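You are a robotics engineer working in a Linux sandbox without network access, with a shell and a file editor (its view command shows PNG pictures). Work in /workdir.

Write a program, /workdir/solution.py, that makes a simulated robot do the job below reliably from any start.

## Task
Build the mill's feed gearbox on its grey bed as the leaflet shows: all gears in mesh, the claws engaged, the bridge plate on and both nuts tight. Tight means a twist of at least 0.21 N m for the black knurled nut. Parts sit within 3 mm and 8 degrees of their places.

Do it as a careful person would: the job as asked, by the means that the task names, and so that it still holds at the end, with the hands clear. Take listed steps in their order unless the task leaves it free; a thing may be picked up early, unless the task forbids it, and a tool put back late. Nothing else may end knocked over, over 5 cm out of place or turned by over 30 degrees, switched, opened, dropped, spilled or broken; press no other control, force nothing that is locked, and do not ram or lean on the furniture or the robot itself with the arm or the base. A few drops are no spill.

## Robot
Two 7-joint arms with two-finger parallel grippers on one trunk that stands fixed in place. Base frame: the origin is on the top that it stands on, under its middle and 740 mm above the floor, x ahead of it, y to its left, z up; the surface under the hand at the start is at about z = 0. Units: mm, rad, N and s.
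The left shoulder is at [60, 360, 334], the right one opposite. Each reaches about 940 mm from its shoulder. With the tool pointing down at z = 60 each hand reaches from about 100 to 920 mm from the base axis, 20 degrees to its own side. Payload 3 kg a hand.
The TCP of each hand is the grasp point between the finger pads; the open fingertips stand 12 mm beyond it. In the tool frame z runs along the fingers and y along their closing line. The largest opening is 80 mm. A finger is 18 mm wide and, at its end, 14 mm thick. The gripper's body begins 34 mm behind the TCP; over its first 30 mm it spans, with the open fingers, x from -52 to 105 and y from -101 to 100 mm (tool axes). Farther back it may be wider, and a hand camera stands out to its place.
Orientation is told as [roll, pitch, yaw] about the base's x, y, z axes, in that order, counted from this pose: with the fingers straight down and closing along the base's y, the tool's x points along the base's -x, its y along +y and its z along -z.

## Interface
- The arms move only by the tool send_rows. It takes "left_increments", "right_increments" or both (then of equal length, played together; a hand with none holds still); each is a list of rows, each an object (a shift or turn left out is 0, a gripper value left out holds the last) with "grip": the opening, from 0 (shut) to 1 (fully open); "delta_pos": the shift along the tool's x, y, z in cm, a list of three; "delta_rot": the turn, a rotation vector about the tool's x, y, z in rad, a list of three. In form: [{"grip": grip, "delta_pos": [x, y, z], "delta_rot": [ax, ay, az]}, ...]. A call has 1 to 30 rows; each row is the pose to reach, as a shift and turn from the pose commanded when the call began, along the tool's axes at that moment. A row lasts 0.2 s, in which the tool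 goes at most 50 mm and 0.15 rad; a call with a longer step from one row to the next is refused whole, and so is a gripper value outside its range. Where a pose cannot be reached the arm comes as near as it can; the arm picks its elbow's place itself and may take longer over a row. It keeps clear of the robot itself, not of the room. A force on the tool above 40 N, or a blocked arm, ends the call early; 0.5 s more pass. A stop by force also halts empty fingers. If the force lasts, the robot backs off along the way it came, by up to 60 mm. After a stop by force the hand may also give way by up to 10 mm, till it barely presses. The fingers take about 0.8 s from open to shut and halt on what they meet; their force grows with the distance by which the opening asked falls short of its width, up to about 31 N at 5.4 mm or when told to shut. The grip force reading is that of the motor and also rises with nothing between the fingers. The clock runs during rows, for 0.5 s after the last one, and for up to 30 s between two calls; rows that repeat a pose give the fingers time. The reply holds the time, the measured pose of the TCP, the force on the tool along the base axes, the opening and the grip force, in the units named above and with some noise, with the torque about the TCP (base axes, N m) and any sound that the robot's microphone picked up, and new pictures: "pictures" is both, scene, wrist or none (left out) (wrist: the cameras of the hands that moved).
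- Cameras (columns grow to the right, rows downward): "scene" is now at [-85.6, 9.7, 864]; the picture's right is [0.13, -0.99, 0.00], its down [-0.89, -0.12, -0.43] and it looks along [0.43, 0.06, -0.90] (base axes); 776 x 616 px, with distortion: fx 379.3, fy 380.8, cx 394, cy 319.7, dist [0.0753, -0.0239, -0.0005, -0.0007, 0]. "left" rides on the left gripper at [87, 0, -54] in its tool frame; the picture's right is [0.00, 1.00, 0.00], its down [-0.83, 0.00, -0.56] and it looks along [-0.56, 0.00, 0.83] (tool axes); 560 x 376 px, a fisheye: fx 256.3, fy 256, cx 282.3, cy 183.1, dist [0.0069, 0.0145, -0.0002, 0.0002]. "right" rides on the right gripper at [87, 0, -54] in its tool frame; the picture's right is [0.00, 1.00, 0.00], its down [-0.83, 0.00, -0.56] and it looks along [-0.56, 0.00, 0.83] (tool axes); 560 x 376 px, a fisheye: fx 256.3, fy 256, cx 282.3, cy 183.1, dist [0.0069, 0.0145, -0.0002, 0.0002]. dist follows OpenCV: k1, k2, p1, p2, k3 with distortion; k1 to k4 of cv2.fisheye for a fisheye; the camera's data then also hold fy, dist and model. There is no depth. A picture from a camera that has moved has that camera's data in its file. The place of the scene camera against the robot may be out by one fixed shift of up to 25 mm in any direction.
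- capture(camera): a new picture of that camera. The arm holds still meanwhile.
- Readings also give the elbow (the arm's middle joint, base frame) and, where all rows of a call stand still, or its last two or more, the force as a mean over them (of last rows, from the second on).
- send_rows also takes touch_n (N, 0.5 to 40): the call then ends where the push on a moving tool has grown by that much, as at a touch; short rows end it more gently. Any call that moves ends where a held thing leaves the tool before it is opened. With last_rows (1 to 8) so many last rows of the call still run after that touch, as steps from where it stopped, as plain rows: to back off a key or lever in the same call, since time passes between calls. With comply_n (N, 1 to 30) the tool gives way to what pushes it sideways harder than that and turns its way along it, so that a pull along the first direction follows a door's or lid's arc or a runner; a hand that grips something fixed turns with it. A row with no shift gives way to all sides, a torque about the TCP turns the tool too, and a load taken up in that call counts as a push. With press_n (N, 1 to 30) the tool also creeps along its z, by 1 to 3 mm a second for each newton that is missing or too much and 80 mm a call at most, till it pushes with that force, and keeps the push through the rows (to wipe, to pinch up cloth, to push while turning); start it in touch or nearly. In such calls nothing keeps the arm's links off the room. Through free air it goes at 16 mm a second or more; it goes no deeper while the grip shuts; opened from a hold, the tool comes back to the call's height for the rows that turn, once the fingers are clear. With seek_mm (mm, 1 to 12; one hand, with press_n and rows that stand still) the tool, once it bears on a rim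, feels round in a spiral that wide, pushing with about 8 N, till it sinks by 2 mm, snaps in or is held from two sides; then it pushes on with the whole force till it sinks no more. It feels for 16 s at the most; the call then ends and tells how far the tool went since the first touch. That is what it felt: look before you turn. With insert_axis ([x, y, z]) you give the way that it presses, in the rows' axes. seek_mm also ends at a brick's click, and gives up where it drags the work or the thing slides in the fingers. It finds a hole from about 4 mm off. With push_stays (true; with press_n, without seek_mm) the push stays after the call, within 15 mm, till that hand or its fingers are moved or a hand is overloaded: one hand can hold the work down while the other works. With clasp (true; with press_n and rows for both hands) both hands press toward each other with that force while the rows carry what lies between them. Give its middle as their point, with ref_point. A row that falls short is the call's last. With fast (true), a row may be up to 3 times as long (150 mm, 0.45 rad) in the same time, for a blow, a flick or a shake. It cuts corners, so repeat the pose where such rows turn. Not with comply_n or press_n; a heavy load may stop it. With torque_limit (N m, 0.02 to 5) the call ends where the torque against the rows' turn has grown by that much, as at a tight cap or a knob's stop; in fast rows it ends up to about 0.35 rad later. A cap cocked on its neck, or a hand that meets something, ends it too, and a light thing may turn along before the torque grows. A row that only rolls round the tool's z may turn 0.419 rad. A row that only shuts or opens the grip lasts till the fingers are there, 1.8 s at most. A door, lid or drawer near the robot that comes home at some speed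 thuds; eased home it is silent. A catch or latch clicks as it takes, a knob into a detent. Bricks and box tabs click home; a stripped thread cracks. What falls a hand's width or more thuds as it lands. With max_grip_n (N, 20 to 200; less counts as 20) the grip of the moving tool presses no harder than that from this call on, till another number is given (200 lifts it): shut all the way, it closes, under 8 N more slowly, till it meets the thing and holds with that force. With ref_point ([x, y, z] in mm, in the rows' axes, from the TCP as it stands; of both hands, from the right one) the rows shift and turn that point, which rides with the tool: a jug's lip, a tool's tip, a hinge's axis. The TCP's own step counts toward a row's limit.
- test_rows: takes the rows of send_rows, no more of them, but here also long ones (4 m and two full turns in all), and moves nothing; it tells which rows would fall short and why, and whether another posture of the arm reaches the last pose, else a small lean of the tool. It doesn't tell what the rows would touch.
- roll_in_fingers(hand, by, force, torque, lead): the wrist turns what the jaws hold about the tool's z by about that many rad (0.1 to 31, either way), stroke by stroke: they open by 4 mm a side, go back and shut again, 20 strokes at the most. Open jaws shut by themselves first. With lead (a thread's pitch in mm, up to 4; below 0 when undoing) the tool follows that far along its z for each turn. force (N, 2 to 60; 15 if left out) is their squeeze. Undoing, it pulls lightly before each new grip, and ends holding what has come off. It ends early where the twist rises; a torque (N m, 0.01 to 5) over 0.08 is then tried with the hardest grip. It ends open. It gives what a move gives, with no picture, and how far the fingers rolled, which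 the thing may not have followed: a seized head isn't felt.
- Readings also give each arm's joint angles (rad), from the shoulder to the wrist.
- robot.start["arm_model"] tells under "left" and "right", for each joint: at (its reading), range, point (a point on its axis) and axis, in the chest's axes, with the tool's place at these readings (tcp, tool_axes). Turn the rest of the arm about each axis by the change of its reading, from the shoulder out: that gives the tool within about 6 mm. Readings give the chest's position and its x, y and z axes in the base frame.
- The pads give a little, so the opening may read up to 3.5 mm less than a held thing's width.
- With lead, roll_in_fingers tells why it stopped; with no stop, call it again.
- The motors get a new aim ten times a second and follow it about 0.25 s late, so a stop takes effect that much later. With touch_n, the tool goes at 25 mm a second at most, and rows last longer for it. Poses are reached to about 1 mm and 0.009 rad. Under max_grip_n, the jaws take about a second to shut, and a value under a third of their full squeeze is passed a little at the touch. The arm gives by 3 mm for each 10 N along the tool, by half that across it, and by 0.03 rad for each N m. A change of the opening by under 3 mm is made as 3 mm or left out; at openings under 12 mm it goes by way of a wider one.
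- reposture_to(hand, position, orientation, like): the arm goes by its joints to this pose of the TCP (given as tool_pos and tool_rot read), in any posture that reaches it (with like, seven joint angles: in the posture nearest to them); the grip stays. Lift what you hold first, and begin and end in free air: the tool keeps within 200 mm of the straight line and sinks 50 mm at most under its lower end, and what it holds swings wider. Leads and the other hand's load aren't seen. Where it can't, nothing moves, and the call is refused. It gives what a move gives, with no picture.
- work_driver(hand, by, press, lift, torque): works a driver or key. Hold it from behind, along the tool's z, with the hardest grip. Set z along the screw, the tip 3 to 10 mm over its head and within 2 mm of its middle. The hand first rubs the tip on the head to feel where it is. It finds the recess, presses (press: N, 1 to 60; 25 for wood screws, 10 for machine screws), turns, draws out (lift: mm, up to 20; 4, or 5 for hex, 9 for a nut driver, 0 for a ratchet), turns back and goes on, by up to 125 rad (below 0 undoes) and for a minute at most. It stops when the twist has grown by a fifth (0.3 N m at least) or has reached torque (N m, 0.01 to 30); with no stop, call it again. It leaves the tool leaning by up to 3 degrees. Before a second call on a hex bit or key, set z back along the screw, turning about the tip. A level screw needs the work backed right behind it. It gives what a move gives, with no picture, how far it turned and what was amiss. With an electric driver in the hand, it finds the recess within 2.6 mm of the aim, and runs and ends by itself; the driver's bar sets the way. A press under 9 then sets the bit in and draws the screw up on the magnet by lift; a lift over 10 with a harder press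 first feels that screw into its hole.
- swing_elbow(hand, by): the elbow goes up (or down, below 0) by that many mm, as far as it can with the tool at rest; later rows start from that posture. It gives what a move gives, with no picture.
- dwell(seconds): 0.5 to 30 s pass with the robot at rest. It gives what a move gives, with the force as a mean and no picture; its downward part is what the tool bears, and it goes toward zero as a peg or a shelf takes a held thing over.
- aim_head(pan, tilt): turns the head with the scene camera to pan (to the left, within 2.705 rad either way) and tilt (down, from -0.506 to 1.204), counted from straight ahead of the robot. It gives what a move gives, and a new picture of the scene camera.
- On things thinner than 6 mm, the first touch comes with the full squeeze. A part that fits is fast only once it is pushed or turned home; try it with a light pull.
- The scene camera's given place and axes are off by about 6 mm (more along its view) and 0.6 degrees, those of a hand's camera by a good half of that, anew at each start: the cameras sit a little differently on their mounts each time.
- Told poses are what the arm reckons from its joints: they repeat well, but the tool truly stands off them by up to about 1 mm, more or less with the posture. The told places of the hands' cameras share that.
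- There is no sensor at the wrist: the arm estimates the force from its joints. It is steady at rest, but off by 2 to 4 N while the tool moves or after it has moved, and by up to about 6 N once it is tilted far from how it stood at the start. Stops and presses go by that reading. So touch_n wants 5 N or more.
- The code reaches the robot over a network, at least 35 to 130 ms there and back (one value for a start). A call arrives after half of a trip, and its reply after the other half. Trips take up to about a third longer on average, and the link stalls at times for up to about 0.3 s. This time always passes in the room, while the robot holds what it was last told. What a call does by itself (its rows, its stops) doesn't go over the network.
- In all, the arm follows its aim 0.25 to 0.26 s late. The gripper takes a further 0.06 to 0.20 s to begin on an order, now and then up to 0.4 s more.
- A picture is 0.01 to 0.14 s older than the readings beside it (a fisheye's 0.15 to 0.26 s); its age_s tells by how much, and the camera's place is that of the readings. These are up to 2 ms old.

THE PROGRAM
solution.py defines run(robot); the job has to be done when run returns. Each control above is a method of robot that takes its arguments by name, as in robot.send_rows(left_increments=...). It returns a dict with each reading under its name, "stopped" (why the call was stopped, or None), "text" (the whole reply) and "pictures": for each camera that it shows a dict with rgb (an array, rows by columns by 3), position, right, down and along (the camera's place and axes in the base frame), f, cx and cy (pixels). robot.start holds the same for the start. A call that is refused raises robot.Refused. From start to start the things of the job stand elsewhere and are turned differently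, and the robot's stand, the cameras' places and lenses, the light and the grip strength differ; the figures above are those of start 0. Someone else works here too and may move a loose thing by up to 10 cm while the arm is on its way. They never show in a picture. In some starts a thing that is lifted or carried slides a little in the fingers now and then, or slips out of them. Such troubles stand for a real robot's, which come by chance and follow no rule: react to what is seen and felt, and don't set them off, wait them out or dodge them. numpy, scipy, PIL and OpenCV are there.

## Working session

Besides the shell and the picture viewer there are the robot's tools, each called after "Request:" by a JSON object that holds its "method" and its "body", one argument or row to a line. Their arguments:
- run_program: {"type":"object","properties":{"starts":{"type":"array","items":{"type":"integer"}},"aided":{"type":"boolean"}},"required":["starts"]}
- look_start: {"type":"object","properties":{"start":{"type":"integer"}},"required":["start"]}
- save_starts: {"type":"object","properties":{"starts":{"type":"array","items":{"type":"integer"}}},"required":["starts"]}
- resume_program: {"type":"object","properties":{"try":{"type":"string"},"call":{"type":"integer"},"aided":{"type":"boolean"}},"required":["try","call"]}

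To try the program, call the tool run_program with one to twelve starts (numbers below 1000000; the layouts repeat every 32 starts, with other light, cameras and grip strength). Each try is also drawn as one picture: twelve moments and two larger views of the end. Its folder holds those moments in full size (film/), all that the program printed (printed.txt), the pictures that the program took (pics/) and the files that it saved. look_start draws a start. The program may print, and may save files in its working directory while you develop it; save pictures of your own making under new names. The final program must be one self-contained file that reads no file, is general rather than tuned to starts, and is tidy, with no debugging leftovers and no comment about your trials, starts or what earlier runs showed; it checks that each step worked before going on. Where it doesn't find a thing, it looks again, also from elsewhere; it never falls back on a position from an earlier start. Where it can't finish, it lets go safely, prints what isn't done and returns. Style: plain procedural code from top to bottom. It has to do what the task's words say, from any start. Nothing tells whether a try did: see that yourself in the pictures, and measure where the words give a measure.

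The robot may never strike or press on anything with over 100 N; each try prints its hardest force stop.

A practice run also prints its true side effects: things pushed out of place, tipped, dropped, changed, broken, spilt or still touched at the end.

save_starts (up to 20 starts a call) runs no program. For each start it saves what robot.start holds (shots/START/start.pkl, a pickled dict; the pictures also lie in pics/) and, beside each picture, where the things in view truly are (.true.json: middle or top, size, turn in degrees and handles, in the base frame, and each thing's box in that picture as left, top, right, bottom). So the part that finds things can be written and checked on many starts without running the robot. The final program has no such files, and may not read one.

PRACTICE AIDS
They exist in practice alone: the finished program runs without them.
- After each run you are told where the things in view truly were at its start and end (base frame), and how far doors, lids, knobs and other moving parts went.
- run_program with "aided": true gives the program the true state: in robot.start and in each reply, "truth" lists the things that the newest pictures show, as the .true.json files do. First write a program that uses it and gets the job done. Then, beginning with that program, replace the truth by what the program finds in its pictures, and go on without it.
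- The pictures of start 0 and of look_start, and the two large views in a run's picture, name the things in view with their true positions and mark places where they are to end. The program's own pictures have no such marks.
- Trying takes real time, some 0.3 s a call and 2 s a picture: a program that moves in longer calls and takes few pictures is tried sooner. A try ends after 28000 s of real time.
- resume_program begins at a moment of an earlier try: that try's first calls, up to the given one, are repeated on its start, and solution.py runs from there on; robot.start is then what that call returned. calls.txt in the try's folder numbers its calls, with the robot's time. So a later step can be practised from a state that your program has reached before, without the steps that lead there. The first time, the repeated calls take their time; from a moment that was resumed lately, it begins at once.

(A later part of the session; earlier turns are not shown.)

View /workdir/tmp/ends078.png

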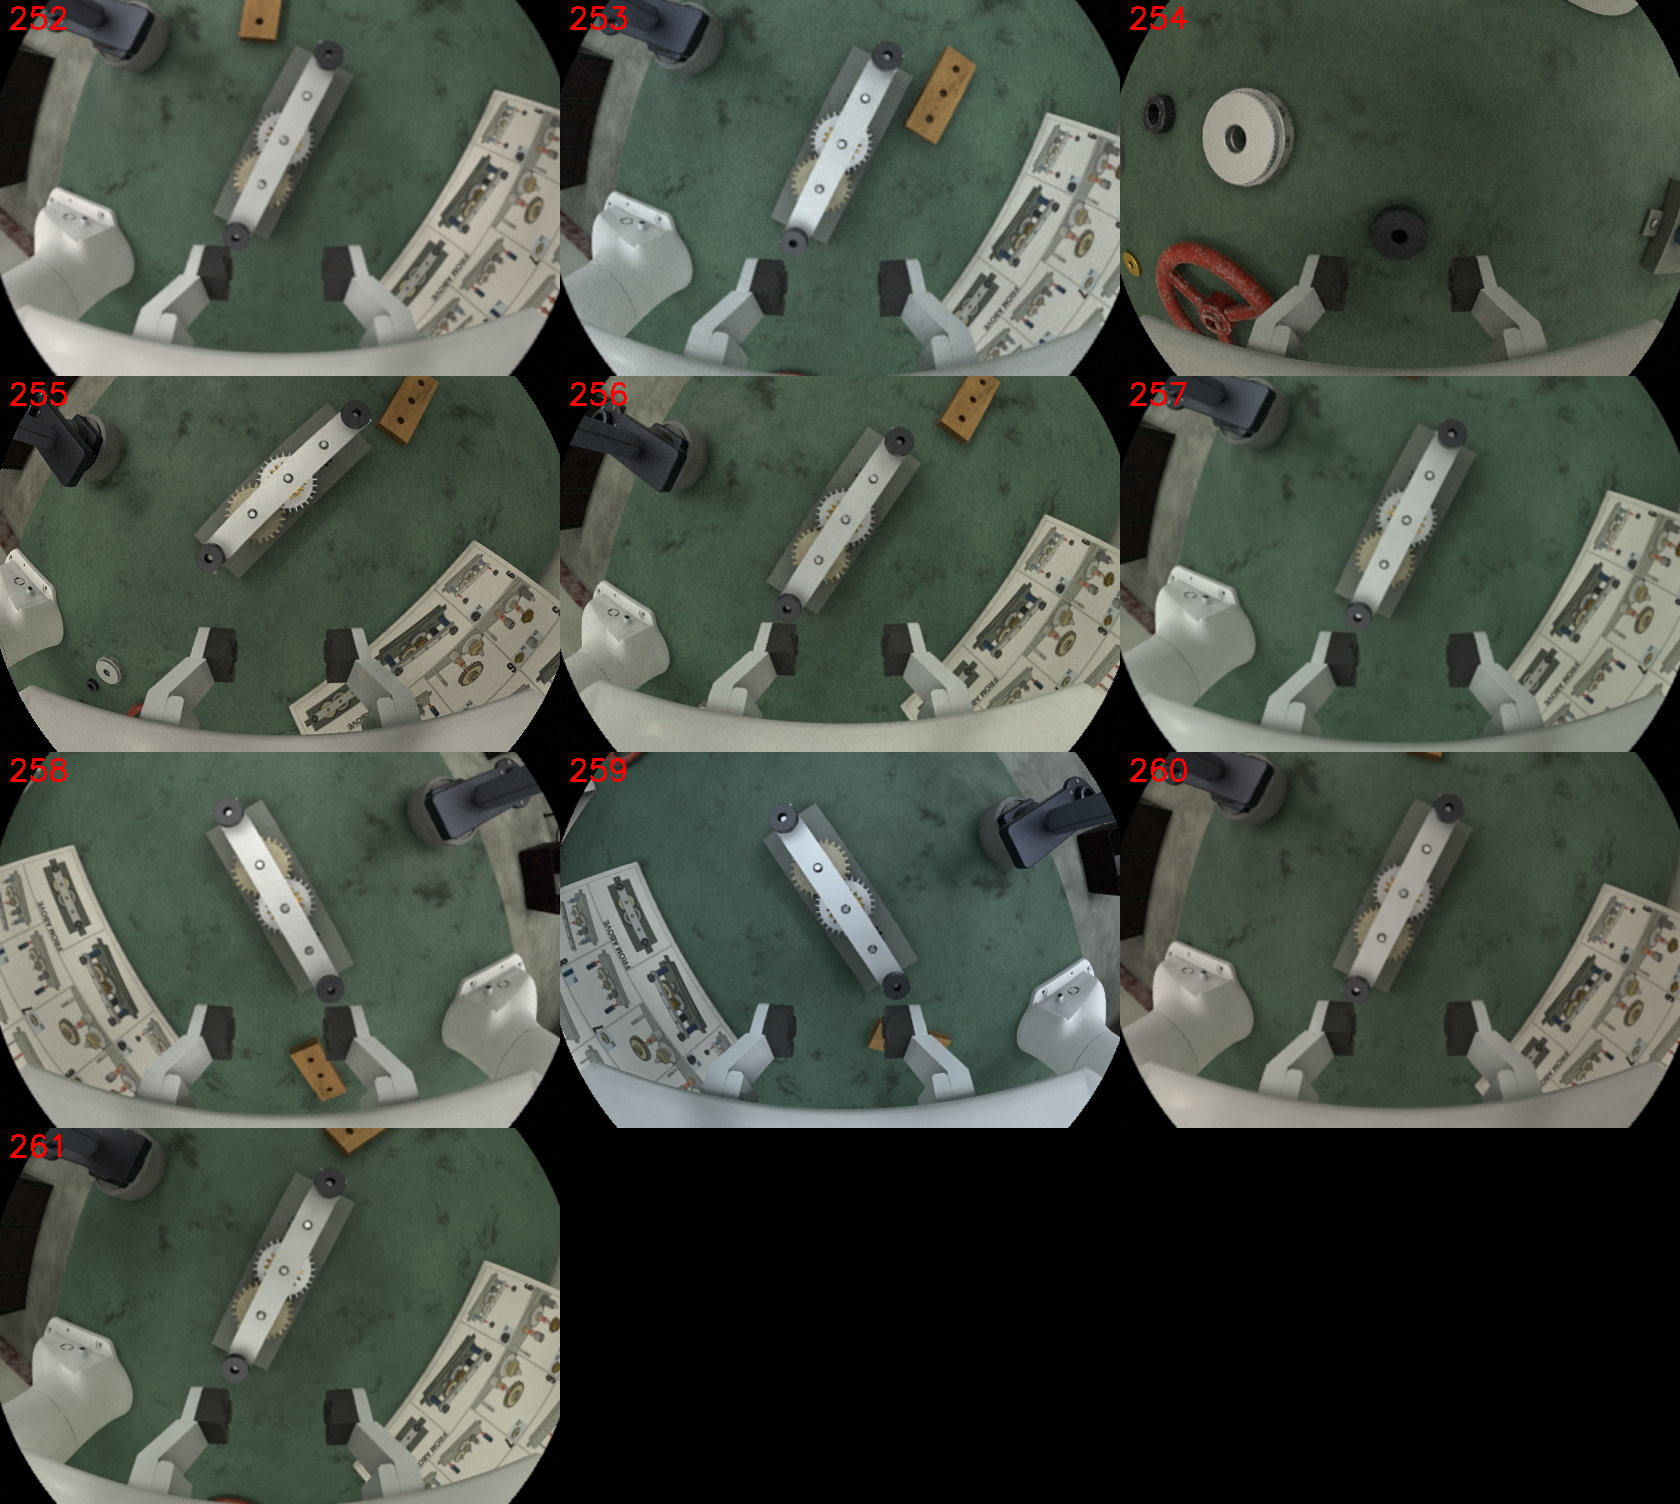

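View /workdir/runs/078_start254/film.png

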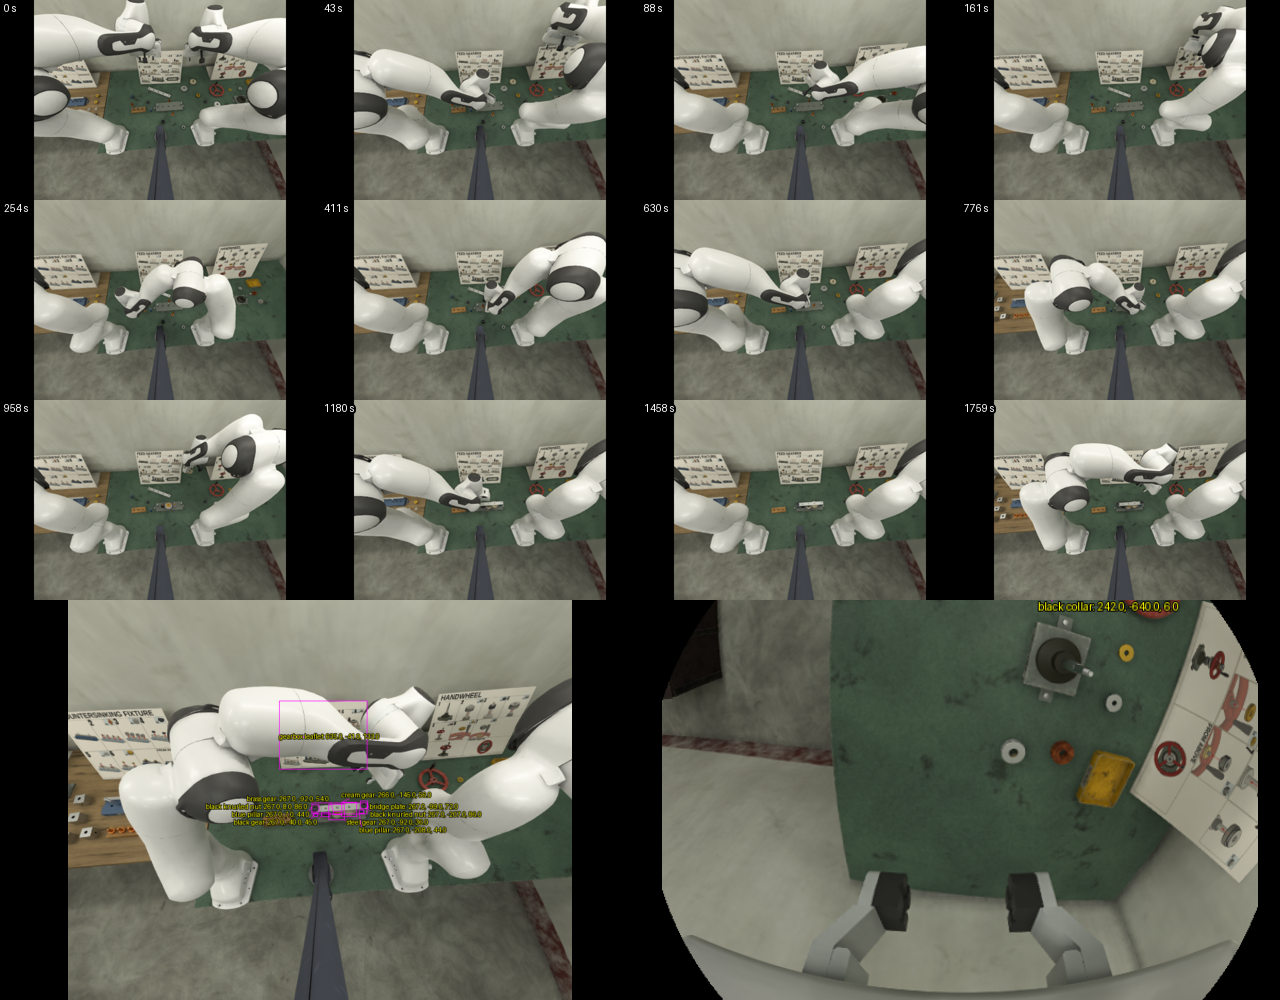

